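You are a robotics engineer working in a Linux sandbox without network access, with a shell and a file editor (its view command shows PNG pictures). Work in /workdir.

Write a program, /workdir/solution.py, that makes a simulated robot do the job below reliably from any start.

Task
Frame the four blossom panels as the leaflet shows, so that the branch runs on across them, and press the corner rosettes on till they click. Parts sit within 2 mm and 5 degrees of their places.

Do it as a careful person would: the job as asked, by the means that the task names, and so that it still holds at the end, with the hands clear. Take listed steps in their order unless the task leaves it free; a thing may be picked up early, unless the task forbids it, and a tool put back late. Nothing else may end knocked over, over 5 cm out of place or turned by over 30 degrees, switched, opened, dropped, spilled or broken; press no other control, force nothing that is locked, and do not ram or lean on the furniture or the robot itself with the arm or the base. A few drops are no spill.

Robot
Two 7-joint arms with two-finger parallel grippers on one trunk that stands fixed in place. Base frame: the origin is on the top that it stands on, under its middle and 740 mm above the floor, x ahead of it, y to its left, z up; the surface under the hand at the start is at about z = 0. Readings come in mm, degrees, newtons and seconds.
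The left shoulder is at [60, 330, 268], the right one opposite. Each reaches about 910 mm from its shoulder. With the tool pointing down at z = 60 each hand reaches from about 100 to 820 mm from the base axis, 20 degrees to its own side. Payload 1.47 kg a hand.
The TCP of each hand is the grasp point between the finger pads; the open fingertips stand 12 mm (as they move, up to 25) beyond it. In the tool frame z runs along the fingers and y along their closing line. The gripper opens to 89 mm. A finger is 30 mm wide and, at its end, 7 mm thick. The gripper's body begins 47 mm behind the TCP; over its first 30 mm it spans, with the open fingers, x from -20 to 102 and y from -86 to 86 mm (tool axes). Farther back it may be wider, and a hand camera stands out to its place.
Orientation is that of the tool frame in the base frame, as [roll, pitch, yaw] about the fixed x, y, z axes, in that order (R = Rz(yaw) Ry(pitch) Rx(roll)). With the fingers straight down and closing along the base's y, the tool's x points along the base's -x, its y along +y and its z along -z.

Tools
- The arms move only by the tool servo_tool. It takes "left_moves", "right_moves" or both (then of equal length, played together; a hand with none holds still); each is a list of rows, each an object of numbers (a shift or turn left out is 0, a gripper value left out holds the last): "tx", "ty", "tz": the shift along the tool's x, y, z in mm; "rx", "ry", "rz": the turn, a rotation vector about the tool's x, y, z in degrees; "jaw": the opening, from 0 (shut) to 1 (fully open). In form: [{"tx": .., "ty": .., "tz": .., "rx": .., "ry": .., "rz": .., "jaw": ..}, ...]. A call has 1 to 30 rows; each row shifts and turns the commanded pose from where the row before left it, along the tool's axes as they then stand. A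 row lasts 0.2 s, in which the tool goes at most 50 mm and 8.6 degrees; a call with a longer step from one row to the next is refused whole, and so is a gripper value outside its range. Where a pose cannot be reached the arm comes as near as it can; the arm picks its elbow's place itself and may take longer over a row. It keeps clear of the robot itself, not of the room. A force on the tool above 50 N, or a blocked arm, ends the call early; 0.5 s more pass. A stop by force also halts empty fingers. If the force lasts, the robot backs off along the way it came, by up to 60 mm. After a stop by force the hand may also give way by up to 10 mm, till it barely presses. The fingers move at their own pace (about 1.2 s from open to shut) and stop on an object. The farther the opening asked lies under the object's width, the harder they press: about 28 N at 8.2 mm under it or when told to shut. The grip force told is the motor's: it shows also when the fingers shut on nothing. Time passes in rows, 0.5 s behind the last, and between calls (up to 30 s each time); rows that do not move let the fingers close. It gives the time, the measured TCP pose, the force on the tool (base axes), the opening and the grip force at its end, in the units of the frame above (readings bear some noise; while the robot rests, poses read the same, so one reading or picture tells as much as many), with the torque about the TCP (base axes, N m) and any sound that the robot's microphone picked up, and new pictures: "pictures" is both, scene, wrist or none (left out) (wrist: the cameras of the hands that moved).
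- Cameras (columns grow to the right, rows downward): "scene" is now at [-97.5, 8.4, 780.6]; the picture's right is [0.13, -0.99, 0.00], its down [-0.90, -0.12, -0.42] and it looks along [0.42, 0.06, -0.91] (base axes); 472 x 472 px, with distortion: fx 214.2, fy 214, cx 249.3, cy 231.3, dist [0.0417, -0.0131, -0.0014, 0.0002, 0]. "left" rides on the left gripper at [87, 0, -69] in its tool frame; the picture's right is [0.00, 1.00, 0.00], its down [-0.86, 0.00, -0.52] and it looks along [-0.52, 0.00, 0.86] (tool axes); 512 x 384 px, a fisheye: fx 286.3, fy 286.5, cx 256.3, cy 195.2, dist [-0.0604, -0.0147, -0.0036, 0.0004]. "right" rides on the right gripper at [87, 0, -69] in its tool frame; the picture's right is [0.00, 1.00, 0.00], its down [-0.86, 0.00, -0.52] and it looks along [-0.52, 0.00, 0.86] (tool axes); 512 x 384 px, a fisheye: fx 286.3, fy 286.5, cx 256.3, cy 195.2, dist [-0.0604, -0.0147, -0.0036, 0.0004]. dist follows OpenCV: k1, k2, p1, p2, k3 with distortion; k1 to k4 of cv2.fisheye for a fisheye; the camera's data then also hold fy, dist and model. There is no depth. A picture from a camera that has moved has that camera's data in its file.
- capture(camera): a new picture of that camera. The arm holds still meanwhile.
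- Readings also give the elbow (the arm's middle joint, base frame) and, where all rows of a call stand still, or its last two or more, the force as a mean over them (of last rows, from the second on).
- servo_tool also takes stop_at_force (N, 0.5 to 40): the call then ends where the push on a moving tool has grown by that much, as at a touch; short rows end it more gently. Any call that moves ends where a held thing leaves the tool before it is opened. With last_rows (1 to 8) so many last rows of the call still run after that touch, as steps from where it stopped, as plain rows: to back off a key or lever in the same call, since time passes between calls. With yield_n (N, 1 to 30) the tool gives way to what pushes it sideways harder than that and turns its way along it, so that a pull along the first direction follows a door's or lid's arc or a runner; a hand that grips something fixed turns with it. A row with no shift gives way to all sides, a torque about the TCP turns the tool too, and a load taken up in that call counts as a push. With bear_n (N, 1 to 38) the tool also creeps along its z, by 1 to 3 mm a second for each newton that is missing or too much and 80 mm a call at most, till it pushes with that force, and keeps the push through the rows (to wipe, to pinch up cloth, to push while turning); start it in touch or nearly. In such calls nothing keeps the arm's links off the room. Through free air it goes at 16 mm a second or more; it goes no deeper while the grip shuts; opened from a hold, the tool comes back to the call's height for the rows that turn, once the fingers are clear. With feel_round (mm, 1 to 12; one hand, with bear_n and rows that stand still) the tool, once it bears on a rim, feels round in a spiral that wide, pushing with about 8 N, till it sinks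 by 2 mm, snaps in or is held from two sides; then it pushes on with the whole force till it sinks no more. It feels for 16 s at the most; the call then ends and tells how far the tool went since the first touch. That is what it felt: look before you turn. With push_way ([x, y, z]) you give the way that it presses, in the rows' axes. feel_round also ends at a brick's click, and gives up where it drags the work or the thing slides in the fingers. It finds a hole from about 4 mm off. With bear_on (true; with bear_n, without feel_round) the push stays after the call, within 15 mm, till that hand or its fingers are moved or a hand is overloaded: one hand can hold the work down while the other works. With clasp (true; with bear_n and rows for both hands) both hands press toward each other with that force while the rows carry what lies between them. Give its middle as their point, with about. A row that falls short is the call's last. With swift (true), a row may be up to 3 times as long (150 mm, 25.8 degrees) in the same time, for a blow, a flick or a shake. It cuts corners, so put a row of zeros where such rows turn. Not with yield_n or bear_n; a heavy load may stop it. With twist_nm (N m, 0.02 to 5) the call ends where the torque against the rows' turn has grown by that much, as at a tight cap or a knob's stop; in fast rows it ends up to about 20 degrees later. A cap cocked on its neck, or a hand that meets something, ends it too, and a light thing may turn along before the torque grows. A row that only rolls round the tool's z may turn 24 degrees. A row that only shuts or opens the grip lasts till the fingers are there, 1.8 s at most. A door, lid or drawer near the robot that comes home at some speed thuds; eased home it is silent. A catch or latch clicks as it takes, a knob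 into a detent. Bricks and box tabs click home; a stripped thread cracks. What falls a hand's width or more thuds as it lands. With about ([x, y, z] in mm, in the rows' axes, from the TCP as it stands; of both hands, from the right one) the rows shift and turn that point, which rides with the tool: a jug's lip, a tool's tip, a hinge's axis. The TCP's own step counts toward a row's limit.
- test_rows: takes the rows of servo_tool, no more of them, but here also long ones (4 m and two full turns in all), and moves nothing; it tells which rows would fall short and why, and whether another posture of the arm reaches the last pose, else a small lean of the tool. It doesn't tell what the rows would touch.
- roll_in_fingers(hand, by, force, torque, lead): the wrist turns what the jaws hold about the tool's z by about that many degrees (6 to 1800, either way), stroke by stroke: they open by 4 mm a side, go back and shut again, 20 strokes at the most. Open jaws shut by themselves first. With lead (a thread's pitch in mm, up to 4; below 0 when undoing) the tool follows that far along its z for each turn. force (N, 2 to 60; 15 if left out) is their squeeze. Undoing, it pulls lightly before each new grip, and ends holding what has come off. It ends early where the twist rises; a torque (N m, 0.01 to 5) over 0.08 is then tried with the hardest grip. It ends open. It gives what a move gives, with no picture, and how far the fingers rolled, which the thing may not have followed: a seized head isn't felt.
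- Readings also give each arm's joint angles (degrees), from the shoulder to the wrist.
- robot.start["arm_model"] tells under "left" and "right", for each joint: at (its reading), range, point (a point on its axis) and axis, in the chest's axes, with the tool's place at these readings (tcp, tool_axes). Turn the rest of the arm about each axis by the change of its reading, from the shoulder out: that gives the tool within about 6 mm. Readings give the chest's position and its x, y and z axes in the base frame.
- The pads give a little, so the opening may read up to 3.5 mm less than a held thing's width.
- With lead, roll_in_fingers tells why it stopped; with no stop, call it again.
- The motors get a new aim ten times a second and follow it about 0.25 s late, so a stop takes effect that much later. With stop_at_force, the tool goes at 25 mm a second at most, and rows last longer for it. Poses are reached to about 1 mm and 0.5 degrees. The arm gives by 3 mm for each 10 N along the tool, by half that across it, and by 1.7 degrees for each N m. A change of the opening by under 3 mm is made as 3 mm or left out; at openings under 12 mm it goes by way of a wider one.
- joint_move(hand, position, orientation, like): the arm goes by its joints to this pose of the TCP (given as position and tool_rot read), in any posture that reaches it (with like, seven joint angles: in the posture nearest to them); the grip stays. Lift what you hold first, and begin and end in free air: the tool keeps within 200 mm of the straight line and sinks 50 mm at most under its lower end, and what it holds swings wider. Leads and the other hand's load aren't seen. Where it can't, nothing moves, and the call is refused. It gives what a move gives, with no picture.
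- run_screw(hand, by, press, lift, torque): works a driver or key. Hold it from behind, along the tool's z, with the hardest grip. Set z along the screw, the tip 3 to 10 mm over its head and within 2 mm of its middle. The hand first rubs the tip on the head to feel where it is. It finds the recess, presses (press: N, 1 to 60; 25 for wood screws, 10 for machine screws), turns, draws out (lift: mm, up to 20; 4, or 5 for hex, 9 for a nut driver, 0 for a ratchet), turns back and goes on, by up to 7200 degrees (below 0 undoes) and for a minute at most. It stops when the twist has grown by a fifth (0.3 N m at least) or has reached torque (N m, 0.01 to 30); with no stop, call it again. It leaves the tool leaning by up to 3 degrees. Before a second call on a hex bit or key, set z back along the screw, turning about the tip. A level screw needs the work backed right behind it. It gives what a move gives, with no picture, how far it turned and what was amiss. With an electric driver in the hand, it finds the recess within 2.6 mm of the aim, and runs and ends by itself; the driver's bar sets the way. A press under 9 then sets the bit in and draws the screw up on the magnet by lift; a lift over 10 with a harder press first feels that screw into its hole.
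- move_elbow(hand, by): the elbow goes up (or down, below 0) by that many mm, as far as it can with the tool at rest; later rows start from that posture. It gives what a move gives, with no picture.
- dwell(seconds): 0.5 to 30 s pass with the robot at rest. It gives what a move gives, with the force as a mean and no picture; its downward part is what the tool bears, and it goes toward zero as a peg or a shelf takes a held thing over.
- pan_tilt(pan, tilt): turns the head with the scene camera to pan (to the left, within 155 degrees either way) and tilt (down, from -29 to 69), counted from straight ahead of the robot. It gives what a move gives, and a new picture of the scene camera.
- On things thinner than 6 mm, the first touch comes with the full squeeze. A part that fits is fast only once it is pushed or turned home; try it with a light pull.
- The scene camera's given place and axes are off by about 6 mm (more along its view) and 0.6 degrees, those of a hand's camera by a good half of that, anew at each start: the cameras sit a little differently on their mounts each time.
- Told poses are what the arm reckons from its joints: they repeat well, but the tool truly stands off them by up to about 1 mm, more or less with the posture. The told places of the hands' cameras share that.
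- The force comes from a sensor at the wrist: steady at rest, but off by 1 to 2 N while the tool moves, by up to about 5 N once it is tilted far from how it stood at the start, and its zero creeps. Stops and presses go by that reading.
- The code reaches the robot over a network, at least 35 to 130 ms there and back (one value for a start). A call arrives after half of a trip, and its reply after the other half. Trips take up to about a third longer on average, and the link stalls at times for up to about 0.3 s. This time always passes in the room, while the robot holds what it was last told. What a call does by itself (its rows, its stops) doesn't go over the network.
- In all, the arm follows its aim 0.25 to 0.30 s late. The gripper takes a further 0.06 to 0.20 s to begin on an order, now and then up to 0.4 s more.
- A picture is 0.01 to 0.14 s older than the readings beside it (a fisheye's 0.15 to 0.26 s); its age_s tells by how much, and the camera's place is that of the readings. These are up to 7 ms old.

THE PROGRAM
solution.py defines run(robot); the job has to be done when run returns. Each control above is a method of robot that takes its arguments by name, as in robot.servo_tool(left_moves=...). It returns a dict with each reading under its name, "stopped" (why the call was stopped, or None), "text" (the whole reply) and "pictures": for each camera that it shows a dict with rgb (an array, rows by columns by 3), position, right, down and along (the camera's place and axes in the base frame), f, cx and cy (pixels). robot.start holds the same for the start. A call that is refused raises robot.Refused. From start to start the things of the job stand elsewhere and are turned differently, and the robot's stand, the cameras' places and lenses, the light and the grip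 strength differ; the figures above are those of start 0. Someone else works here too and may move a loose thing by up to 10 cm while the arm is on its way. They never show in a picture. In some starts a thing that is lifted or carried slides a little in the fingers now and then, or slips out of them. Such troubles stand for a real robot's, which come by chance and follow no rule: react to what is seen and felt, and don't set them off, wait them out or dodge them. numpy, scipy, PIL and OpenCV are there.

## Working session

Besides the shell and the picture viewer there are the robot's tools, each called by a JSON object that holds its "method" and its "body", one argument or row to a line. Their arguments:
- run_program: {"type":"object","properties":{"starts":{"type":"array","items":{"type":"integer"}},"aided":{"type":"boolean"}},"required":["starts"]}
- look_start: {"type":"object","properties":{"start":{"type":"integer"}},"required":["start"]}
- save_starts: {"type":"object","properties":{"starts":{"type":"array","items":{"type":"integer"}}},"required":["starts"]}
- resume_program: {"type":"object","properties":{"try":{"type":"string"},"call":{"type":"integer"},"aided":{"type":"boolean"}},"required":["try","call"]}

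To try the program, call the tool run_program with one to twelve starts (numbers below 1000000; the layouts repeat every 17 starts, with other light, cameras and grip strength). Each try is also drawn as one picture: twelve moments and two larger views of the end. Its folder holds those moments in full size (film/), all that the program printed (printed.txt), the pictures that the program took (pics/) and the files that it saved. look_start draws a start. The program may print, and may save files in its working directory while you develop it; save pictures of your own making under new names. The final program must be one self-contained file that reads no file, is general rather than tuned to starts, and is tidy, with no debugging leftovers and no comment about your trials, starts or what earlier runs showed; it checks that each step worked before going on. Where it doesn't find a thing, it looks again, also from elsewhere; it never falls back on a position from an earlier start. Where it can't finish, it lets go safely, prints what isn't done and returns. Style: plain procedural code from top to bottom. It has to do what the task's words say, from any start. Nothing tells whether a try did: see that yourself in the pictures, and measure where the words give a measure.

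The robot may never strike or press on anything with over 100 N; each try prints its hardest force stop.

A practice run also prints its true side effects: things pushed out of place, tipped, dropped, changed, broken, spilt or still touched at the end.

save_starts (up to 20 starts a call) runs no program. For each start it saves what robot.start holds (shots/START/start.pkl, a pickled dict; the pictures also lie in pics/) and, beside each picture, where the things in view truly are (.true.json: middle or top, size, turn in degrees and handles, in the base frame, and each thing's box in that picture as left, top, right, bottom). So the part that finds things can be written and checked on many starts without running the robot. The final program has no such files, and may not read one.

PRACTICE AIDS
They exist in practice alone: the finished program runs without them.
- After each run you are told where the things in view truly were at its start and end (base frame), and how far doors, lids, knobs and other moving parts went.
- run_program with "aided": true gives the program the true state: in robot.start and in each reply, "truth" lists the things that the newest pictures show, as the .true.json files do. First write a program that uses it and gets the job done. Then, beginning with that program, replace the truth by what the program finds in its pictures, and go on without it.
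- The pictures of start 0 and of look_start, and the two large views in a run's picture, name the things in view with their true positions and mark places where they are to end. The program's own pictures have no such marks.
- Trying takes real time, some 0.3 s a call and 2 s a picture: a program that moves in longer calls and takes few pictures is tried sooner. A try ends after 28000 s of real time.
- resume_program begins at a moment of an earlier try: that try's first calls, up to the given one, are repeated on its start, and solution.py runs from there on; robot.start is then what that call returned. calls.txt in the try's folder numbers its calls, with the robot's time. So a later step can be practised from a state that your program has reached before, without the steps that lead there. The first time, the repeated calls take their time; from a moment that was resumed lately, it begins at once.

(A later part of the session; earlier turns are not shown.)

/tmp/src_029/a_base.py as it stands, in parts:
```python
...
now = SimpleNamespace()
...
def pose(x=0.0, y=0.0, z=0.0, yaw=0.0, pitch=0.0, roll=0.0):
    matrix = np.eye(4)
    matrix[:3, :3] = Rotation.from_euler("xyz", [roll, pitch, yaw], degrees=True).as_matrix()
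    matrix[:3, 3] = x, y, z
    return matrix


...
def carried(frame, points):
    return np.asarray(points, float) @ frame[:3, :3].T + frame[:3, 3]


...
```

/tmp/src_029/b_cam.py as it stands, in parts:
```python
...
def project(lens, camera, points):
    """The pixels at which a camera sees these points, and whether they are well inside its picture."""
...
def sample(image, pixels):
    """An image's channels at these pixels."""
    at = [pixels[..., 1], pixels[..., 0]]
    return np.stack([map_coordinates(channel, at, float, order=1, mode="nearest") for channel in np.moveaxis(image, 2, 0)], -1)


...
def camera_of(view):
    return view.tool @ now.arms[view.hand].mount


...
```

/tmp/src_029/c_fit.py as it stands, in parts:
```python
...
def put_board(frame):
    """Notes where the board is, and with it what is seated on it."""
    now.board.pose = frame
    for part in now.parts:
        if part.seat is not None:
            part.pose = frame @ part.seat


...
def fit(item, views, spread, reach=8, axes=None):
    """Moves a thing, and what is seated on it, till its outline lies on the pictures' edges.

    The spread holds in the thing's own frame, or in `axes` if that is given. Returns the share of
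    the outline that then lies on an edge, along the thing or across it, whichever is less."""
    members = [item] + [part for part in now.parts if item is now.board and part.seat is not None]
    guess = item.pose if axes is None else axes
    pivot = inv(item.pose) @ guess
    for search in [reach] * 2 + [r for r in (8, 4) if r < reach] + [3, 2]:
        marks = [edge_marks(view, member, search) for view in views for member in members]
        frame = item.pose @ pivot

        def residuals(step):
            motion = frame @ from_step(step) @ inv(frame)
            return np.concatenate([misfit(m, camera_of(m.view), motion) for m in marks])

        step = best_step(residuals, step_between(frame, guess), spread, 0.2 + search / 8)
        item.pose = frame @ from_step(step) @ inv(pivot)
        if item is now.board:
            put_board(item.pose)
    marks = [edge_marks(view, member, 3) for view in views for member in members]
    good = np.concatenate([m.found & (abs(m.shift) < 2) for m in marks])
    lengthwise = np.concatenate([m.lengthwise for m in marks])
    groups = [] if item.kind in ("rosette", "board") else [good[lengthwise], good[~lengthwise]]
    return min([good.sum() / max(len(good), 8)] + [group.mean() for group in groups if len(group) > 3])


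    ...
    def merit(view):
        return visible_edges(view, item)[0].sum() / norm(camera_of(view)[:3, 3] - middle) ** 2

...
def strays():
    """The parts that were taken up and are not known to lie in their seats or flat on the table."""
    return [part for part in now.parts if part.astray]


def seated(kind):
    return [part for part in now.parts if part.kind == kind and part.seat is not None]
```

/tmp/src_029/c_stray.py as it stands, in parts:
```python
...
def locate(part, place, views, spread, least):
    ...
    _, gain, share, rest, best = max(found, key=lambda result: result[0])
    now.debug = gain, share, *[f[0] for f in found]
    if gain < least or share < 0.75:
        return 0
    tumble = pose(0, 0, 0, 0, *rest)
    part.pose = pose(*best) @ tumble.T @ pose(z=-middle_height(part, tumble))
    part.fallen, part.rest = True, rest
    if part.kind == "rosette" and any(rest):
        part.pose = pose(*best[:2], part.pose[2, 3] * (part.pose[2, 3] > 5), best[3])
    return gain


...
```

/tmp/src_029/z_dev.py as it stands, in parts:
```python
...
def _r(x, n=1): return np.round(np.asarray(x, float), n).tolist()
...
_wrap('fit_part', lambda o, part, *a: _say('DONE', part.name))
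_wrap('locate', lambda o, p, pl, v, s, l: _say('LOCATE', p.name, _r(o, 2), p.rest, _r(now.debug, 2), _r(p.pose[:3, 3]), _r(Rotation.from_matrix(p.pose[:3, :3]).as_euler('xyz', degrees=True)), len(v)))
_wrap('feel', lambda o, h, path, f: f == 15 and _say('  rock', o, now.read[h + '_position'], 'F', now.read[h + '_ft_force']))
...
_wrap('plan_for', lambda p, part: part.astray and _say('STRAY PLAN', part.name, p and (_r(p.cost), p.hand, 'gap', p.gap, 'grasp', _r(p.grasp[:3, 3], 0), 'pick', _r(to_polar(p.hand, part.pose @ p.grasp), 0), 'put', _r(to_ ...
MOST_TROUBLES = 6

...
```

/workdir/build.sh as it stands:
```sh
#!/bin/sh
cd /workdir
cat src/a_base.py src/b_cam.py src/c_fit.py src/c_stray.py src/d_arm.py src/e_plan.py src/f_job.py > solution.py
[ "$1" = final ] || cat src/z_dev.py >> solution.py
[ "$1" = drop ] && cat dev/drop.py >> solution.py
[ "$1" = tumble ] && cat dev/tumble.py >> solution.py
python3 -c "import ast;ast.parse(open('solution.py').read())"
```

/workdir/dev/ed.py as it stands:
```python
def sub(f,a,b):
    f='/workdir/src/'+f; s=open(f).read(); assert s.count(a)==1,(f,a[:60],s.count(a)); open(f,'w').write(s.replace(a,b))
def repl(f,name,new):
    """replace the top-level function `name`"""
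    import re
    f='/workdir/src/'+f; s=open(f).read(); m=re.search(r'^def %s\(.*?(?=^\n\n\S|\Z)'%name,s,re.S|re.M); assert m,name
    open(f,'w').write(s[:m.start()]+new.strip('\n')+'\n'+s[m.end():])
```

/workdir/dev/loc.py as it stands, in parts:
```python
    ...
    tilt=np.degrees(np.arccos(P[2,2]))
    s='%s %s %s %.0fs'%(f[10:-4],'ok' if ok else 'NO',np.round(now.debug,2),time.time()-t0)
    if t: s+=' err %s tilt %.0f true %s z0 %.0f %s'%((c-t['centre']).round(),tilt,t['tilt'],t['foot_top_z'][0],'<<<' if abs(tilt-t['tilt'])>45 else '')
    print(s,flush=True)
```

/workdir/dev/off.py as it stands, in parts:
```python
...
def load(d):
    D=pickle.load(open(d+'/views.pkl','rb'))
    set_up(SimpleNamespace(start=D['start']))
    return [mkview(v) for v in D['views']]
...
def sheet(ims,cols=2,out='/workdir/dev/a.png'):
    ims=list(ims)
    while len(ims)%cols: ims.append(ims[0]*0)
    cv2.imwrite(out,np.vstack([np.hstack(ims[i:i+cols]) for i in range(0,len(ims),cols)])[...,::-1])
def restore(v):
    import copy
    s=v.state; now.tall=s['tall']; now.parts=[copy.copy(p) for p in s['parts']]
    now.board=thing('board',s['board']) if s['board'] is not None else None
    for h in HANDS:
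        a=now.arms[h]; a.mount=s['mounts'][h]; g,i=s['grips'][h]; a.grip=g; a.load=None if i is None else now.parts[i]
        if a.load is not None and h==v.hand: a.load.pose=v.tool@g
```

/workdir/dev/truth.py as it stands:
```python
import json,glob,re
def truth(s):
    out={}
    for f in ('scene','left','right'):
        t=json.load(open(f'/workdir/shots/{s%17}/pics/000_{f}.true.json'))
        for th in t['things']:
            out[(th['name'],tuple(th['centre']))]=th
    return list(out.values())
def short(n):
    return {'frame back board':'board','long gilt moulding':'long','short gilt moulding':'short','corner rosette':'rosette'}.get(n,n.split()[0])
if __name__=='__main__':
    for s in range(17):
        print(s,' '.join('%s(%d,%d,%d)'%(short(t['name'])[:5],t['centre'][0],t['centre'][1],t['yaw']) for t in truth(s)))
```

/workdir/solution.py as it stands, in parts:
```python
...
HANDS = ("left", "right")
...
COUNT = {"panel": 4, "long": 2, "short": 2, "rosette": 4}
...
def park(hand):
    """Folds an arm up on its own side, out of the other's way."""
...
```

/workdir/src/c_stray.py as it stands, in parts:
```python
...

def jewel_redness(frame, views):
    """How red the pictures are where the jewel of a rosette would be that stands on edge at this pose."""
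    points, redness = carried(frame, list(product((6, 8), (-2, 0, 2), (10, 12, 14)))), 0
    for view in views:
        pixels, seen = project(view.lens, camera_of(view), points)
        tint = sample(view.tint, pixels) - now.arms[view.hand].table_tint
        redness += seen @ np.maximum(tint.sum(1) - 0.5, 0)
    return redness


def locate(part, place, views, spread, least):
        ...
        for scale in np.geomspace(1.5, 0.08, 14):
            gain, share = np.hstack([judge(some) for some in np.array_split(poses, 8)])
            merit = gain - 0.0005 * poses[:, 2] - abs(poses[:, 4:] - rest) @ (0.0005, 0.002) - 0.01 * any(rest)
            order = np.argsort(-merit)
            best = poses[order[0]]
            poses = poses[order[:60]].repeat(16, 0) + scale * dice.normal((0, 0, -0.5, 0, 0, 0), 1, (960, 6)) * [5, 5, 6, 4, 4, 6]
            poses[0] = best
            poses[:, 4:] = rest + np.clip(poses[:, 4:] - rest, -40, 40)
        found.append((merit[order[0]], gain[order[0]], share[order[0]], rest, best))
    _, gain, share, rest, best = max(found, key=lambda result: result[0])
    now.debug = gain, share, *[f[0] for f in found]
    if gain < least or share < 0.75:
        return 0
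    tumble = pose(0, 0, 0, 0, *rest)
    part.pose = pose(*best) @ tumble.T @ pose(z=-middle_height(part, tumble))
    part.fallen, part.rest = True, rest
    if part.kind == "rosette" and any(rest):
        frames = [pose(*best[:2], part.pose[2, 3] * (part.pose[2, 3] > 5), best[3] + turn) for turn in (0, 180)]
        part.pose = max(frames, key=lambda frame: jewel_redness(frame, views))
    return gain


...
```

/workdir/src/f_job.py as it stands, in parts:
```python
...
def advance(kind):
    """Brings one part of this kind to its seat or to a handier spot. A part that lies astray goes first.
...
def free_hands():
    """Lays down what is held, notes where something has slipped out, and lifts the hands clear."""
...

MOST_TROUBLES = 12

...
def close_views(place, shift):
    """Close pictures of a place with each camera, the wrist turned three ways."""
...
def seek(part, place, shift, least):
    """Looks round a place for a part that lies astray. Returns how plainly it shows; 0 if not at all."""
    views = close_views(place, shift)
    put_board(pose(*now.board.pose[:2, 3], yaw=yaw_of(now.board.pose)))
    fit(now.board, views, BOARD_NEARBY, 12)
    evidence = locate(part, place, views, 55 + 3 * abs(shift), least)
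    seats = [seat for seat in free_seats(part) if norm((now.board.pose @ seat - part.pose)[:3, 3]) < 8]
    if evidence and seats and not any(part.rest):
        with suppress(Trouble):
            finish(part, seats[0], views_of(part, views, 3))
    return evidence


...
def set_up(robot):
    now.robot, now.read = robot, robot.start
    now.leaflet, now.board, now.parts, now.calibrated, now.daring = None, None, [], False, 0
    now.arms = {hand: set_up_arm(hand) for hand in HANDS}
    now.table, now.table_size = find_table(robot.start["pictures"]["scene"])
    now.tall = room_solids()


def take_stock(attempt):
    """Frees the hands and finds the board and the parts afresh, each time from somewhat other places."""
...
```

```bash
cd /workdir && for s in 164 167 171 172 178; do echo == $s; grep -E "STRAY|LOCATE|TROUBLE|GOLD|Error|parts" runs/031_start$s/log.txt | sed -E "s/'gap', 39, //; s/\.0,/,/g; s/\.0\]/]/g; s/; the commanded.*//" | cut -c1-170; done
```

```text
== 164
  110 v15 parts [('long', 340, 150, 1, 0), ('long', 341, 205, 1, 5), ('white', 472, -386, -0, -8), ('red', 381, -272, 0, 7), ('pink', 100, -189, 0, -165), ('blue', 198, -
  196 v22 TROUBLE the fingers missed the panel
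  245 v26 LOCATE pink 0.4 (0, 0) [0.4, 0.92, 0.4, 0.32] [61.6, -119, 0.8] [0.4, -0, -153.7] 4
  304 v36 parts [('long', 340, 150, 1, 0), ('long', 341, 207, -0, 5), ('white', 472, -385, 0, -8), ('blue', 197, -327, 0, 24), ('pink', 62, -120, -0, -154), ('short', 138
  480 v56 TROUBLE stopped in row 9 (right hand): the held thing left the tool
  534 v62 LOCATE white 0.57 (0, 0) [0.57, 0.85, 0.54, 0.5] [377.6, -202.3, 7.1] [14.4, -1.1, 3.8] 6
  558 v62 STRAY PLAN white (1.2, 'right', 'gap', 61, 'grasp', [-16, 0, 30], 'pick', [324, 22, 36, -18, -1, 14], 'put', [393, -5, 30, -25, 0, -0])
  635 v68 LOCATE white 0.41 (0, 0) [0.41, 0.9, 0.4, 0.36] [467.9, -375.8, 0.7] [-0, -0.2, -29.1] 6
  701 v78 parts [('long', 340, 150, 0, 0), ('long', 341, 206, 0, 5), ('white', 467, -376, 0, -30), ('short', 137, 348, 0, 87), ('short', 343, 260, 2, 0), ('rosette', 394,
  748 v84 TROUBLE the panel does not lie in its seat
  796 v90 LOCATE white 0.63 (0, 0) [0.63, 0.89, 0.62, 0.58] [334.3, 61.3, 10.2] [-0.1, -0.1, -2.3] 6
  796 v90 TROUBLE no panel found that a hand can take
  867 v100 parts [('long', 340, 151, 1, 0), ('long', 341, 207, -0, 5), ('short', 138, 350, 1, 87), ('short', 342, 260, 1, 0), ('rosette', 532, -288, -0, -70), ('rosette',
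 1006 v114 TROUBLE stopped in row 28 (left hand): the held thing left the tool
 1062 v120 LOCATE short 1.13 (0, 0) [1.13, 0.97, 1.13, 0.89, 0.87, 0.89] [363, 359.3, 0.7] [-0.3, 0.1, 165.7] 6
 1135 v130 parts [('short', 363, 359, 1, -14), ('short', 343, 260, 1, 0), ('rosette', 626, -422, -0, -96), ('rosette', 394, -490, -0, -87), ('rosette', 531, -289, -0, -75
== 167
   98 v12 parts [('long', 559, 400, 1, -38), ('long', 579, 284, 0, -50), ('red', 377, -127, 0, 121), ('white', 211, -125, 0, -68), ('pink', 245, 39, 0, -49), ('blue', 76,
  128 v14 TROUBLE stopped in row 5 (left hand): the held thing left the tool
  171 v20 LOCATE red 0.52 (0, 0) [0.52, 0.85, 0.52, 0.43] [346.2, -81.3, 0.8] [-0.3, -0.2, 120.4] 6
  222 v27 parts [('long', 559, 401, 0, -39), ('long', 577, 284, 1, -50), ('red', 346, -80, 0, 120), ('pink', 245, 39, 1, -50), ('white', 210, -124, 0, -67), ('blue', 77, 
  609 v81 TROUBLE the fingers missed the rosette
  664 v87 LOCATE rosette 0.71 (160, 0) [0.71, 0.89, 0.65, 0.54, 0.69] [336, -242.1, -0] [0, 0, 79.6] 6
  690 v87 STRAY PLAN rosette (14.2, 'right', 'grasp', [16, -0, 26], 'pick', [285, 21, 26, -76, -67, -0], 'put', [272, 28, 32, 47, 32, -0])
  752 v93 LOCATE rosette 0.64 (160, 0) [0.64, 0.86, 0.6, 0.48, 0.61] [335.9, -241.5, -0] [0, 0, 125.1] 6
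  776 v93 STRAY PLAN rosette (14.4, 'right', 'grasp', [16, -0, 26], 'pick', [285, 21, 26, -76, -67, -0], 'put', [291, 20, 32, 26, 32, -0])
  836 v99 LOCATE rosette 0.62 (160, 0) [0.62, 0.85, 0.59, 0.49, 0.6] [336, -241.4, -0] [0, 0, 124.2] 6
  860 v99 STRAY PLAN rosette (15.4, 'right', 'grasp', [16, -0, 26], 'pick', [286, 21, 26, -77, -67, -0], 'put', [284, 21, 32, 54, 32, -0])
  920 v105 LOCATE rosette 0.61 (160, 0) [0.61, 0.84, 0.59, 0.47, 0.59] [335.8, -241.5, -0] [0, 0, 135.6] 6
  920 v105 STRAY PLAN rosette (12.8, 'left', 'grasp', [16, -0, 26], 'pick', [619, -65, 26, 20, -67, -0], 'put', [591, -65, 32, 111, 32, -0])
  983 v109 LOCATE rosette 0.64 (0, 0) [0.64, 0.84, 0.63, 0.47, 0.62] [335.4, -242.8, 0.7] [-0.1, -0.9, -89.8] 4
 1035 v117 parts [('rosette', 136, -3, 1, -116), ('rosette', 76, -54, -0, -135), ('rosette', 44, -126, -0, -143), ('rosette', 336, -244, 0, -124)]
== 171
  128 v15 parts [('long', 301, 345, 1, 7), ('long', 246, 441, 0, -13), ('red', 435, -52, 0, 175), ('white', 440, -141, 0, 173), ('pink', 235, -83, -1, 29), ('blue', 256, 
  473 v58 TROUBLE stopped in row 5 (left hand): the held thing left the tool
  527 v64 LOCATE short 0.58 (0, 0) [0.58, 0.98, 0.58, 0.41, 0.39, 0.44] [367.6, 575.2, 0.9] [0.5, -0.2, -19.8] 6
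  597 v74 parts [('short', 367, 575, -0, -20), ('rosette', 123, 35, -0, -87), ('rosette', 357, -278, 1, -73), ('rosette', 572, -200, -0, -113), ('rosette', 219, -339, -0,
  673 v82 TROUBLE stopped in row 12 (left hand): the held thing left the tool
  721 v88 LOCATE rosette 0.71 (160, 0) [0.71, 0.93, 0.6, 0.58, 0.69] [195.5, -25.7, 0] [0, 0, 37.9] 6
  721 v88 STRAY PLAN rosette None
  721 v88 STRAY PLAN rosette (0.5, 'right', 'grasp', [-0, -0, 27], 'pick', [333, 66, 27, 17, 0, -0], 'put', [321, 41, 27, 48, 0, -0])
  826 v94 LOCATE rosette 0.88 (160, 0) [0.88, 0.97, 0.76, 0.69, 0.86] [301.6, -119.4, 0] [0, 0, -8.9] 6
  850 v94 STRAY PLAN rosette (13.9, 'right', 'grasp', [16, -0, 26], 'pick', [331, 39, 26, 132, -67, -0], 'put', [334, 44, 32, 46, 32, -0])
  926 v100 LOCATE rosette 0.86 (160, 0) [0.86, 0.98, 0.72, 0.77, 0.84] [301.4, -119.5, 0] [0, 0, 0.3] 6
  951 v100 STRAY PLAN rosette (15.1, 'right', 'grasp', [16, -0, 26], 'pick', [333, 39, 26, 141, -67, -0], 'put', [326, 45, 32, 75, 32, -0])
 1025 v106 LOCATE rosette 0.87 (160, 0) [0.87, 0.98, 0.73, 0.76, 0.85] [300.5, -119.7, 0] [0, 0, -142.6] 6
 1025 v106 STRAY PLAN rosette (15, 'left', 'grasp', [16, -0, 26], 'pick', [520, -60, 26, -127, -67, -0], 'put', [492, -61, 32, 150, 32, -0])
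 1146 v112 LOCATE rosette 0.59 (90, 0) [0.59, 0.93, 0.29, 0.57, 0.41] [300.2, -114, 0] [0, 0, -67.9] 6
 1168 v112 STRAY PLAN rosette (2, 'left', 'grasp', [0, 0, 27], 'pick', [505, -62, 27, -6, 0, -0], 'put', [517, -58, 26, -33, -56, 0])
 1235 v118 LOCATE rosette 0.57 (90, 0) [0.57, 0.92, 0.26, 0.55, 0.4] [300.9, -114.2, 0] [0, 0, -65.6] 6
 1235 v118 STRAY PLAN rosette (2.3, 'right', 'grasp', [0, 0, 30], 'pick', [323, 42, 30, -107, 12, -0], 'put', [324, 44, 28, -104, -44, -0])
 1333 v124 LOCATE rosette 0.72 (0, 0) [0.72, 0.87, 0.71, 0.52, 0.67] [300.7, -118.7, 1.2] [0.6, 3.2, -102.5] 6
 1403 v134 parts [('rosette', 124, 35, -0, -72), ('rosette', 300, -119, 0, -70), ('rosette', 571, -200, -0, -83), ('rosette', 357, -278, -0, -93)]
== 172
  124 v15 parts [('long', 338, 309, 1, 2), ('long', 410, 369, 0, -1), ('red', 558, -193, 1, 165), ('white', 393, -419, 1, -53), ('pink', 252, -101, 0, 3), ('blue', 351, -
  548 v74 TROUBLE the fingers missed the rosette
  594 v78 LOCATE rosette 0.66 (160, 0) [0.66, 0.95, 0.6, 0.54, 0.64] [162.8, -338.2, -0] [0, 0, -39.3] 4
  594 v78 STRAY PLAN rosette None
  616 v78 STRAY PLAN rosette (4.9, 'right', 'grasp', [2, 0, 31], 'pick', [105, -4, 31, 10, 32, -0], 'put', [215, -6, 31, -55, 32, -0])
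  640 v81 LOCATE rosette 0.74 (160, 0) [0.74, 0.96, 0.71, 0.57, 0.71] [162.5, -337.5, -0] [0, 0, -142.3] 3
  640 v81 STRAY PLAN rosette None
  640 v81 STRAY PLAN rosette (5.5, 'right', 'grasp', [-2, -0, 31], 'pick', [105, -4, 31, -3, 32, -0], 'put', [248, 30, 31, 59, 32, -0])
  736 v87 LOCATE rosette 0.73 (0, 0) [0.73, 0.88, 0.72, 0.51, 0.7] [274.6, -208, 1.3] [-1.6, -3.3, -89.8] 6
  803 v97 parts [('rosette', 525, -298, 0, -109), ('rosette', 274, -207, -0, -111), ('rosette', 359, -281, 0, -71)]
== 178
  115 v15 parts [('long', 285, 207, 0, -1), ('long', 310, 260, 0, -1), ('red', 499, -426, 0, -15), ('white', 513, -287, 0, 175), ('pink', 109, -14, 0, -113), ('blue', 299
  256 v28 TROUBLE the fingers missed the panel
  314 v34 LOCATE pink 0.65 (0, 0) [0.65, 0.94, 0.65, 0.56] [172.6, -66.4, 1] [0.1, -0.1, -118.6] 6
  379 v44 parts [('long', 285, 208, 0, -1), ('long', 310, 262, -0, -2), ('red', 499, -426, 0, -15), ('pink', 171, -66, 0, -119), ('short', 325, 454, 0, -44), ('short', 35
  548 v64 TROUBLE stopped in row 5 (left hand): the held thing left the tool
  601 v70 LOCATE long 1.14 (0, 0) [1.14, 0.97, 1.13, 0.83, 0.81, 0.82] [355.6, 221.7, 0.8] [0.4, 0.1, -21.6] 6
  678 v80 parts [('long', 355, 221, -0, -21), ('short', 325, 454, -0, -44), ('short', 352, 317, -0, 1), ('rosette', 485, -172, -0, -83), ('rosette', 233, -415, 0, -83), (
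  773 v94 TROUBLE the short does not sit in the fingers as it should
  844 v104 parts [('short', 325, 454, -0, -44), ('short', 306, 145, -0, 0), ('rosette', 393, -383, -0, -87), ('rosette', 486, -172, 0, -89), ('rosette', 189, -215, -0, -8
 1102 v131 TROUBLE stopped in row 5 (right hand): the held thing left the tool
 1152 v137 LOCATE rosette 0.81 (160, 0) [0.81, 0.98, 0.71, 0.69, 0.79] [343.3, -349.6, 0] [0, 0, -175.3] 6
 1181 v137 STRAY PLAN rosette (13.8, 'right', 'grasp', [16, -0, 26], 'pick', [287, -7, 26, 102, -67, -0], 'put', [271, 12, 32, 78, 32, -0])
 1266 v143 LOCATE rosette 0.67 (0, 0) [0.67, 0.86, 0.67, 0.46, 0.65] [325.4, -287.8, 0.9] [-0.3, 1.7, -134.7] 6
 1339 v153 parts [('rosette', 393, -382, -0, -89), ('rosette', 325, -287, 1, -76)]
 1417 v162 TROUBLE stopped in row 5 (right hand): the held thing left the tool
 1469 v168 LOCATE rosette 0.55 (90, 0) [0.55, 0.91, 0.25, 0.54, 0.36] [305.4, -272.5, 0] [0, 0, -69.5] 6
 1498 v168 STRAY PLAN rosette (2.9, 'right', 'grasp', [0, 0, 30], 'pick', [252, 13, 30, -83, 12, -0], 'put', [366, 7, 28, -67, -44, -0])
 1576 v174 LOCATE rosette 0.69 (0, 0) [0.69, 0.88, 0.67, 0.42, 0.64] [430.3, -290.3, 1.3] [-3.4, 1.7, -86.6] 6
 1644 v184 parts [('rosette', 430, -289, -0, -103)]
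```

```bash
cd /workdir && export PYTHONPATH=dev:$PYTHONPATH && cat dev/mkcases.py; ls dev/cases | sed -E 's/.*_([a-z]+)\.pkl/\1/' | sort | uniq -c | sort -rn | head; ls dev/cases | head -5; du -sh dev/cases runs; df -h /workdir | tail -1
```

```text
# extracts the locate cases of runs into dev/cases/*.pkl
from off import *
import re,os
os.makedirs('dev/cases',exist_ok=True)
for run in sys.argv[1:]:
    d=glob.glob('runs/%s*'%run)[0]; D=pickle.load(open(d+'/views.pkl','rb'))
    for line in open(d+'/log.txt'):
        m=re.search(r'v(\d+) LOCATE (\w+) (\w+) .* (\d+)$',line)
        if m:
            last,n=int(m[1]),int(m[4]); tints={}
            for v in D['views'][:12]:
                if v['hand'] not in tints: tints[v['hand']]=table_tint(tint_of(smoothed(v['lens'])))
            pickle.dump(dict(start=D['start'],views=D['views'][last-n+1:last+1],tints=tints),open('dev/cases/%s_%s_%s_%03d.pkl'%(m[2] if m[2] not in BLOSSOMS else 'panel',run[:3],run[-3:],last),'wb'))
      1 short_020_127_248.pkl
      1 short_020_127_223.pkl
      1 short_020_122_164.pkl
      1 short_020_120_178.pkl
      1 short_020_120_171.pkl
      1 short_020_120_156.pkl
      1 short_019_113_083.pkl
      1 short_019_113_080.pkl
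      1 short_019_113_077.pkl
      1 rosette_020_127_375.pkl
long_019_117_056.pkl
long_020_120_102.pkl
long_020_120_108.pkl
long_020_120_114.pkl
long_020_120_120.pkl
256M	dev/cases
9.8G	runs
/dev/vda        252G   12G   70G  15% /
```

```bash
cd /workdir && export PYTHONPATH=dev:$PYTHONPATH && python3 - <<'E'
from ed import *
repl('c_stray.py','jewel_redness','''def jewel_redness(middle, views):
    """How red the pictures are where a rosette would have its jewel if its middle were at this pose."""
    points, redness = carried(middle, list(product((-2, 0, 2), (-2, 0, 2), (6, 8)))), 0
    for view in views:
        pixels, seen = project(view.lens, camera_of(view), points)
        tint = sample(view.tint, pixels) - now.arms[view.hand].table_tint
        redness += seen @ np.maximum(tint.sum(1) - 0.5, 0)
    return redness
''')
sub('c_stray.py','''        frames = [pose(*best[:2], part.pose[2, 3] * (part.pose[2, 3] > 5), best[3] + turn) for turn in (0, 180)]
        part.pose = max(frames, key=lambda frame: jewel_redness(frame, views))
''','''        part.pose = pose(*best[:2], part.pose[2, 3] * (part.pose[2, 3] > 5), best[3])
''')
sub('c_stray.py','''        found.append((merit[order[0]], gain[order[0]], share[order[0]], rest, best))
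''','''        if part.kind == "rosette" and rest[0] <= 90:
            best = max(best, best + (0, 0, 0, 2 * rest[0], 0, 0), key=lambda way: jewel_redness(pose(*way), views))
            merit *= 1.25 if jewel_redness(pose(*best), views) > 1 else 0.75
            now.dbg2 = getattr(now, 'dbg2', ())[-1:] + (round(jewel_redness(pose(*best), views), 1),)
        found.append((merit[order[0]], gain[order[0]], share[order[0]], rest, best))
''')
E
./build.sh final; python3 dev/mkcases.py 031_start167 031_start171 031_start172 031_start178 030_start160 030_start161 030_start162 029_start150 028_start145 028_start147 028_start139; ls dev/cases | grep -c rosette
sed -i "s/    print(s,flush=True)/    print(s,getattr(now,'dbg2',''),flush=True)/" dev/loc.py
(timeout 560 python3 dev/loc.py rosette_031 rosette_030 > /tmp/a.txt 2>&1 & timeout 560 python3 dev/loc.py rosette_02 rosette_01 > /tmp/b.txt 2>&1; wait); cat /tmp/a.txt /tmp/b.txt | sed -E 's/np.float64//g; s/rosette_//' | cut -c1-140
```

```text
11
019_116_092 ok [0.4  0.94 0.47 0.14 0.31] 6s err [-3.  0.  1.] tilt 8 true 0 z0 32  ((12.6), (0.0))
019_116_095 ok [0.41 0.94 0.48 0.17 0.31] 6s err [-1.  1.  1.] tilt 9 true 0 z0 32  ((17.0), (0.0))
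020_120_194 ok [0.58 0.93 0.24 0.42 0.38] 11s err [ 0. -1. -6.] tilt 90 true 90 z0 -5  ((0.1), (0.6))
020_120_222 ok [0.55 0.91 0.2  0.66 0.35] 12s err [ 1.  1. -6.] tilt 90 true 87 z0 -5  ((0.5), (10.9))
020_120_240 ok [0.34 0.89 0.4  0.25 0.26] 11s err [1. 0. 0.] tilt 1 true 10 z0 24  ((49.8), (1.7))
020_120_335 ok [0.86 0.95 0.56 0.58 0.85] 11s err [-0. -0. -4.] tilt 160 true 159 z0 -6  ((0.0), (0.0))
020_120_346 ok [0.44 0.99 0.21 0.3  0.41] 12s err [ 0. -2. -4.] tilt 160 true 130 z0 16  ((0.0), (0.0))
020_120_352 ok [0.51 0.98 0.34 0.33 0.49] 11s err [-0.  2. -4.] tilt 160 true 159 z0 -6  ((0.0), (0.2))
020_127_301 ok [0.9  0.97 0.58 0.57 0.88] 11s err [ 1. -1. -4.] tilt 160 true 159 z0 -6  ((0.0), (0.0))
020_127_307 ok [0.78 0.96 0.47 0.5  0.75] 11s err [-1. -1. -4.] tilt 160 true 159 z0 -6  ((0.0), (0.0))
020_127_375 ok [0.89 0.97 0.58 0.56 0.88] 11s err [ 0.  0. -4.] tilt 160 true 159 z0 -6  ((0.0), (0.0))
```

```bash
cd /workdir && export PYTHONPATH=dev:$PYTHONPATH && sed -i 's/LOCATE (\\w+) (\\w+) /LOCATE (\\w+) (\\S+) /' dev/mkcases.py && python3 dev/mkcases.py 031_start167 031_start171 031_start172 031_start178 030_start160 030_start161 030_start162 029_start150 028_start145 028_start147 028_start139; ls dev/cases | grep -c rosette
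(timeout 560 python3 dev/loc.py rosette_031 rosette_030 > /tmp/a.txt 2>&1 & timeout 560 python3 dev/loc.py rosette_028 rosette_029 > /tmp/b.txt 2>&1; wait); cat /tmp/a.txt /tmp/b.txt | sed -E 's/np.float64//g; s/rosette_//; s/ ok / /; s/ [0-9]+s err \[[^]]*\]//; s/z0 [-0-9]*//; s/[()]//g' | cut -c1-140
```

```text
77
030_160_018 [0.64 0.85 0.79 0.56 0.63] tilt 4 true 0   22.0, 4.5
030_160_034 [0.3  0.91 0.1  0.36 0.18] tilt 90 true 87   0.0, 6.0
030_160_040 [0.52 0.97 0.33 0.3  0.5 ] tilt 160 true 159   0.0, 0.0
030_160_046 [0.29 0.94 0.1  0.34 0.18] tilt 90 true 87   0.0, 6.7
030_160_052 [0.45 0.96 0.28 0.26 0.43] tilt 160 true 159   0.0, 0.0
030_160_058 [0.33 0.85 0.41 0.16 0.31] tilt 1 true 0   24.1, 0.1
030_160_074 [0.57 0.92 0.18 0.69 0.32] tilt 90 true 90   0.0, 5.6
030_160_080 [0.68 0.88 0.84 0.58 0.63] tilt 2 true 0   49.5, 8.2
030_161_021 [0.53 0.86 0.66 0.38 0.53] tilt 1 true 0   23.8, 4.3
030_161_037 [0.67 0.86 0.8  0.42 0.74] tilt 19 true 159  <<< 1.7, 0.8
030_161_043 [0.53 0.92 0.25 0.64 0.42] tilt 90 true 90   0.0, 6.3
030_161_049 [0.62 0.89 0.77 0.49 0.6 ] tilt 0 true 0   31.7, 2.1
030_161_062 [0.79 0.92 0.98 0.69 0.78] tilt 6 true 0   18.2, 11.0
030_162_020 [0.72 0.88 0.89 0.7  0.72] tilt 6 true 0   30.4, 5.2
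030_162_034 [0.73 0.88 0.91 0.36 0.7 ] tilt 2 true 0   53.3, 0.4
030_162_049 [0.27 0.9  0.08 0.32 0.15] tilt 90 true 87   0.8, 7.2
030_162_055 [0.43 0.97 0.26 0.24 0.41] tilt 160 true 159   0.0, 0.0
030_162_061 [0.27 0.91 0.09 0.31 0.15] tilt 90 true 87   0.1, 3.9
030_162_067 [0.34 0.85 0.42 0.27 0.33] tilt 1 true 0   27.3, 1.4
031_167_087 [0.65 0.84 0.8  0.72 0.67] tilt 9 true 0   22.7, 6.1
031_167_093 [0.59 0.8  0.74 0.57 0.6 ] tilt 1 true 0   34.9, 5.5
031_167_099 [0.59 0.8  0.73 0.57 0.61] tilt 1 true 0   37.8, 1.6
031_167_105 [0.59 0.81 0.73 0.54 0.59] tilt 0 true 0   37.5, 3.2
031_167_109 [0.63 0.84 0.78 0.6  0.63] tilt 3 true 0   31.1, 5.1
031_171_088 [0.7  0.92 0.45 0.44 0.69] tilt 160 true 159   0.0, 0.0
031_171_094 [0.88 0.97 0.56 0.6  0.86] tilt 160 true 159   0.7, 0.3
031_171_100 [0.86 0.97 0.54 0.53 0.83] tilt 160 true 159   0.0, 0.1
031_171_106 [0.87 0.97 0.56 0.57 0.85] tilt 160 true 159   0.0, 0.0
028_139_130 [0.82 0.96 0.53 0.53 0.81] tilt 160 true 180   0.0, 0.3
028_139_136 [0.59 0.94 0.37 0.35 0.57] tilt 160 true 159   0.0, 0.0
028_139_142 [0.42 0.93 0.18 0.5  0.32] tilt 90 true 87   0.0, 4.0
028_139_148 [0.47 0.87 0.58 0.36 0.44] tilt 2 true 0   30.7, 1.2
028_139_164 [0.39 0.9  0.16 0.46 0.29] tilt 90 true 87   0.0, 7.5
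028_139_170 [0.43 0.88 0.54 0.36 0.43] tilt 2 true 0   29.4, 1.4
028_145_143 [0.69 0.85 0.86 0.37 0.7 ] tilt 3 true 0   46.1, 0.1
028_145_158 [0.71 0.87 0.88 0.66 0.7 ] tilt 1 true 0   47.0, 5.0
028_145_182 [0.73 0.87 0.91 0.67 0.71] tilt 1 true 0   39.1, 9.5
028_145_221 [0.81 0.98 0.53 0.51 0.79] tilt 160 true 159   0.0, 0.1
028_145_227 [0.75 0.84 0.92 0.54 0.84] tilt 17 true 159  <<< 1.2, 0.6
028_145_233 [0.92 0.98 0.6  0.61 0.9 ] tilt 160 true 159   0.0, 0.1
028_145_239 [0.7  0.85 0.87 0.64 0.68] tilt 2 true 0   45.3, 7.0
028_147_125 [0.41 0.9  0.27 0.25 0.4 ] tilt 160 true 159   0.0, 0.0
028_147_131 [0.34 0.89 0.12 0.4  0.22] tilt 90 true 87   0.0, 6.1
028_147_137 [0.39 0.85 0.47 0.18 0.36] tilt 9 true 0   20.4, 0.3
028_147_152 [0.52 0.82 0.64 0.54 0.53] tilt 6 true 0   23.7, 2.2
028_147_178 [0.58 0.9  0.29 0.69 0.46] tilt 90 true 87   0.0, 7.8
028_147_184 [0.66 0.82 0.8  0.44 0.74] tilt 19 true 159  <<< 1.6, 0.0
028_147_190 [0.44 0.87 0.54 0.36 0.43] tilt 9 true 0   21.2, 2.1
029_150_124 [0.85 0.95 0.56 0.56 0.84] tilt 160 true 159   0.4, 0.3
029_150_129 [0.83 0.96 0.54 0.49 0.82] tilt 160 true 159   0.0, 0.0
029_150_134 [0.83 0.96 0.53 0.49 0.81] tilt 160 true 159   0.0, 0.0
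029_150_139 [0.83 0.96 0.53 0.5  0.81] tilt 160 true 159   0.0, 0.0
029_150_144 [0.89 0.96 0.57 0.56 0.88] tilt 160 true 159   0.0, 0.0
```

```bash
cd /workdir && export PYTHONPATH=dev:$PYTHONPATH && python3 - <<'E'
from ed import *
sub('c_stray.py','''        if part.kind == "rosette" and rest[0] <= 90:
            best = max(best, best + (0, 0, 0, 2 * rest[0], 0, 0), key=lambda way: jewel_redness(pose(*way), views))
            merit *= 1.25 if jewel_redness(pose(*best), views) > 1 else 0.75
            now.dbg2 = getattr(now, 'dbg2', ())[-1:] + (round(jewel_redness(pose(*best), views), 1),)
''','''        if part.kind == "rosette" and rest == (0, 0):
            merit *= 1.25 if jewel_redness(pose(*best), views) > 5 else 0.75
        if part.kind == "rosette" and rest == (90, 0):
            best = max(best, best + (0, 0, 0, 180, 0, 0), key=lambda way: jewel_redness(pose(*way), views))
''')
E
./build.sh final
(timeout 560 python3 dev/loc.py rosette_031 rosette_030_161 rosette_01 > /tmp/a.txt 2>&1 & timeout 560 python3 dev/loc.py rosette_028_14 rosette_020 > /tmp/b.txt 2>&1; wait); cat /tmp/a.txt /tmp/b.txt | wc -l;  cat /tmp/a.txt /tmp/b.txt | grep -E "<<<|NO|rror"; sh dev/lg.sh 031_start164 78 | awk '$1<800' | grep -v -E "TEST|no travel" | cut -c1-170
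```

```text
49
rosette_031_172_078 ok [0.68 0.97 0.45 0.54 0.66] 14s err [-1.  1. -4.] tilt 160 true 0 z0 0 <<< 
  701 v78 parts [('long', 340.0, 150.0, 0.0, 0), ('long', 341.0, 206.0, 0.0, 5), ('white', 467.0, -376.0, 0.0, -30), ('short', 137.0, 348.0, 0.0, 87), ('short', 343.0, 26
  701 v78 PLAN white [467.0, -376.0] ('direct', 1.0, 'right', 'gap', 61, 'shift', 14.0, 'pick', [423.0, -7.0, 30.0, -23.0, 0.0], 'put', [485.0, 53.0, 40.0, -56.0, -0.0])
  729 v79   grip right
  744 v82   lower 8.5 True [347.2, 60.7, 38.5] F [-0.3, -0.1, 0.9] 
  745 v83   off_seat white [0.6, 0.8] [-0.6, 0.1, 0.7, 0.1, 0.1, -0.1]
  748 v84    fit white q1.00 [2.2, 0.5, 1.5, -0.0, 1.0, -0.1]
  748 v84   off_seat white [2.2, 2.7] [2.2, 0.5, 1.5, -0.0, 1.0, -0.1]
  748 v84 TROUBLE the panel does not lie in its seat
  796 v90 LOCATE white 0.63 (0, 0) [0.63, 0.89, 0.62, 0.58] [334.3, 61.3, 10.2] [-0.1, -0.1, -2.3] 6
  796 v90   off_seat white [0.4, 0.9] [-0.0, 0.4, 0.4, 0.4, 0.2, -0.0]
  796 v90 TROUBLE no panel found that a hand can take
```

```bash
cd /workdir && export PYTHONPATH=dev:$PYTHONPATH && cat > /tmp/m.py <<'E'
from off import *
ims=[]
V=load('runs/031_start172')
for i in (78,81):
    restore(V[i])
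    for v in V[i-3:i+1]:
        c=np.array([162.8,-338,8]); u=project(v.lens,camera_of(v),c)[0].round().astype(int)
        im=cv2.getRectSubPix(v.lens['rgb'],(80,80),(float(u[0]),float(u[1])))
        ims.append(cv2.resize(im,None,fx=3,fy=3,interpolation=cv2.INTER_CUBIC)); print(jewel_redness(pose(162.8,-338,5.5),[v]))
sheet(ims,cols=4)
E
python3 /tmp/m.py; grep -h "the panel does not lie" -B2 runs/0{26,29,31}_*/log.txt | grep -E "fit|off_seat" | cut -c1-120
```

```text
1.5094726626178974
0.12059770087177846
0.0
0.2432506671735427
0.2432506671735427
4.465118676398787
1.72409007236521
5.347946439354024
  182 v25    fit blue q1.00 [2.9, -0.0, 1.2, -0.4, 1.0, -0.0]
  182 v25   off_seat blue [3.0, 2.6] [2.9, -0.0, 1.2, -0.4, 1.0, -0.0]
  280 v37    fit blue q0.98 [4.2, -0.3, 0.9, -0.1, 1.7, 0.2]
  280 v37   off_seat blue [4.4, 3.0] [4.2, -0.3, 0.9, -0.1, 1.7, 0.2]
  178 v27    fit pink q1.00 [4.1, 0.0, 1.7, -0.3, -1.1, -0.0]
  178 v27   off_seat pink [4.2, 3.1] [4.1, 0.0, 1.7, -0.3, -1.1, -0.0]
  225 v33   off_seat pink [4.7, 4.2] [4.6, -0.0, 2.3, 0.4, -1.4, -0.0]
  748 v84    fit white q1.00 [2.2, 0.5, 1.5, -0.0, 1.0, -0.1]
  748 v84   off_seat white [2.2, 2.7] [2.2, 0.5, 1.5, -0.0, 1.0, -0.1]
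```

View /workdir/dev/a.png

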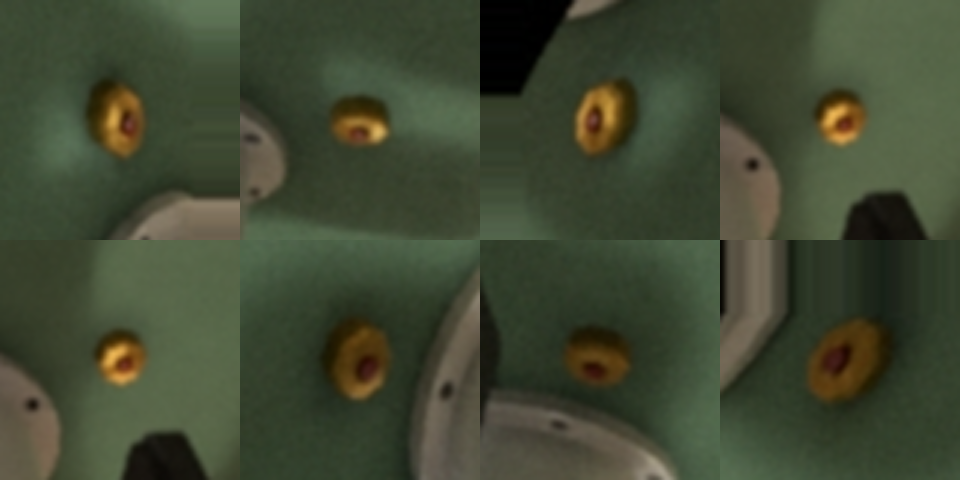

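```bash
cd /workdir && export PYTHONPATH=dev:$PYTHONPATH && cat > /tmp/m.py <<'E'
from off import *
V=load('runs/031_start166'); restore(V[-1]); B=V[16].state['board']
def rect(v,frame,w,h,s):
    x,y=np.meshgrid(np.arange(-w/2,w/2,1/s),np.arange(h/2,-h/2,-1/s))
    u,_=project(v.lens,camera_of(v),carried(frame,np.dstack([x,y,0*x])))
    return np.clip(cv2.remap(v.lens['rgb'],u.astype(np.float32),None,cv2.INTER_CUBIC)*1.4,0,255).astype(np.uint8)
ims=[rect(V[i],B@pose(z=12),320,220,2) for i in (11,14)]
# the leaflet's face
t=[t for t in now.robot.start['truth'] if 'leaf' in t['name']][0]
L=pose(*t['centre'][:2],0,t['yaw'])@pose(0,-50,132,roll=70.8)
best=sorted(V[:40],key=lambda v:-(project(v.lens,camera_of(v),carried(L,[(x,y,0) for x in (-200,0,200) for y in (-130,0,130)]))[1].sum()/norm(camera_of(v)[:3,3]-L[:3,3])**.5))
ims+=[cv2.resize(rect(v,L,430,296,1.5),(640,440)) for v in best[:2]]
sheet(ims,cols=2)
E
python3 /tmp/m.py
```

```text
(no output)
```

View /workdir/dev/a.png

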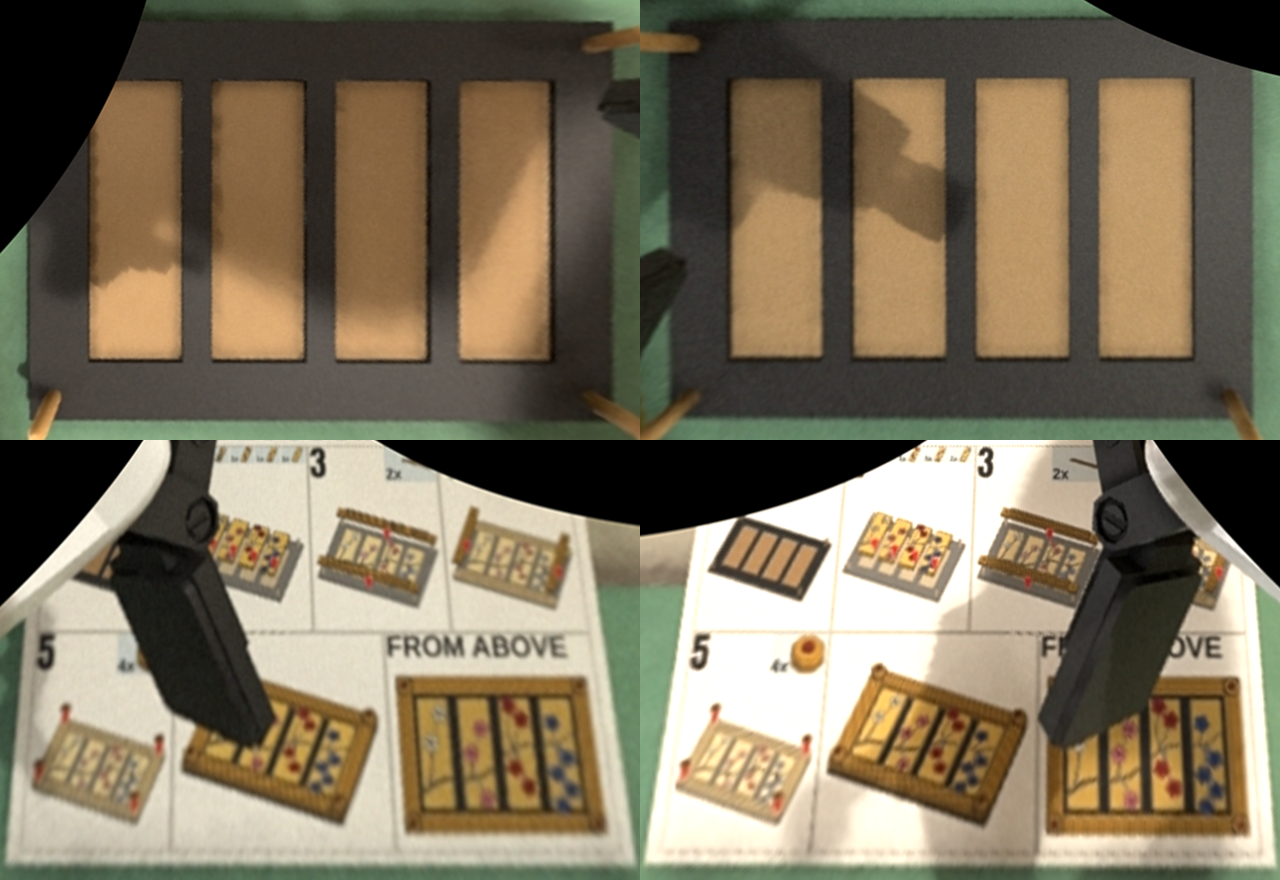

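```bash
cd /workdir && export PYTHONPATH=dev:$PYTHONPATH && python3 - <<'E'
from ed import *
sub('c_stray.py','''    now.debug = gain, share, *[f[0] for f in found]
''','')
sub('z_dev.py',"_r(now.debug, 2), ","")
sub('c_fit.py','''    members = [item] + [part for part in now.parts if item is now.board and part.seat is not None]
''','''    if not views:
        return 0
    members = [item] + [part for part in now.parts if item is now.board and part.seat is not None]
''')
sub('f_job.py','''    views = close_views(place, shift)
    put_board(''','''    views = close_views(place, shift)
    if not views:
        return 0
    put_board(''')
repl('f_job.py','run','''def unfinished():
    """The kinds of part that are not all in place, in the leaflet's order."""
    return [kind for kind, count in COUNT.items() if len(seated(kind)) < count]


def run(robot):
    set_up(robot)
    troubles, known = 0, False
    for _ in range(MOST_STEPS):
        if not unfinished() or troubles > MOST_TROUBLES:
            break
        try:
            if known:
                advance(unfinished()[0])
                known = not strays()
            else:
                take_stock(troubles)
                known = True
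        except (Trouble, robot.Refused) as trouble:
            print("Trouble:", trouble)
            troubles, known = troubles + 1, False
    with suppress(Trouble, robot.Refused):
        free_hands()
        for hand in HANDS:
            park(hand)
    for kind in unfinished():
        print(f"Not done: {COUNT[kind] - len(seated(kind))} of {COUNT[kind]} {kind} parts are not in place.")
''')
sub('f_job.py','MOST_TROUBLES = 12','MOST_STEPS, MOST_TROUBLES = 100, 14')
E
sed -i "s/np.round(now.debug,2)/round(ok,2)/" dev/loc.py; sed -i 's/^MOST_TROUBLES = 6/MOST_TROUBLES = 9/' src/z_dev.py
./build.sh final; awk 'length>120{print FILENAME": "FNR": "length}' src/[a-f]_*.py; python3 -m pyflakes solution.py 2>&1 | head; python3 - <<'E'
import ast,re
src=open('/workdir/solution.py').read(); t=ast.parse(src)
names=[n.name for n in t.body if isinstance(n,(ast.FunctionDef,ast.ClassDef))]+[x.id for n in t.body if isinstance(n,ast.Assign) for tg in n.targets for x in ast.walk(tg) if isinstance(x,ast.Name)]
print([n for n in set(names) if len(re.findall(r'\b'+n+r'\b',src))<2])
for n in t.body:
    if isinstance(n,ast.FunctionDef):
        st={x.id for x in ast.walk(n) if isinstance(x,ast.Name) and isinstance(x.ctx,ast.Store)}|{a.arg for a in n.args.args}
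        ld={x.id for x in ast.walk(n) if isinstance(x,ast.Name) and isinstance(x.ctx,ast.Load)}
        if st-ld-{'_'}: print(n.name,st-ld-{'_'})
print(len(src.splitlines()))
E
```

```text
src/b_cam.py: 28: 127
src/c_fit.py: 78: 121
src/c_fit.py: 82: 122
src/c_fit.py: 231: 124
src/c_stray.py: 115: 130
src/e_plan.py: 46: 121
src/e_plan.py: 166: 128
src/f_job.py: 159: 123
src/f_job.py: 341: 127
python3.13: No module named pyflakes
['run']
1734
```

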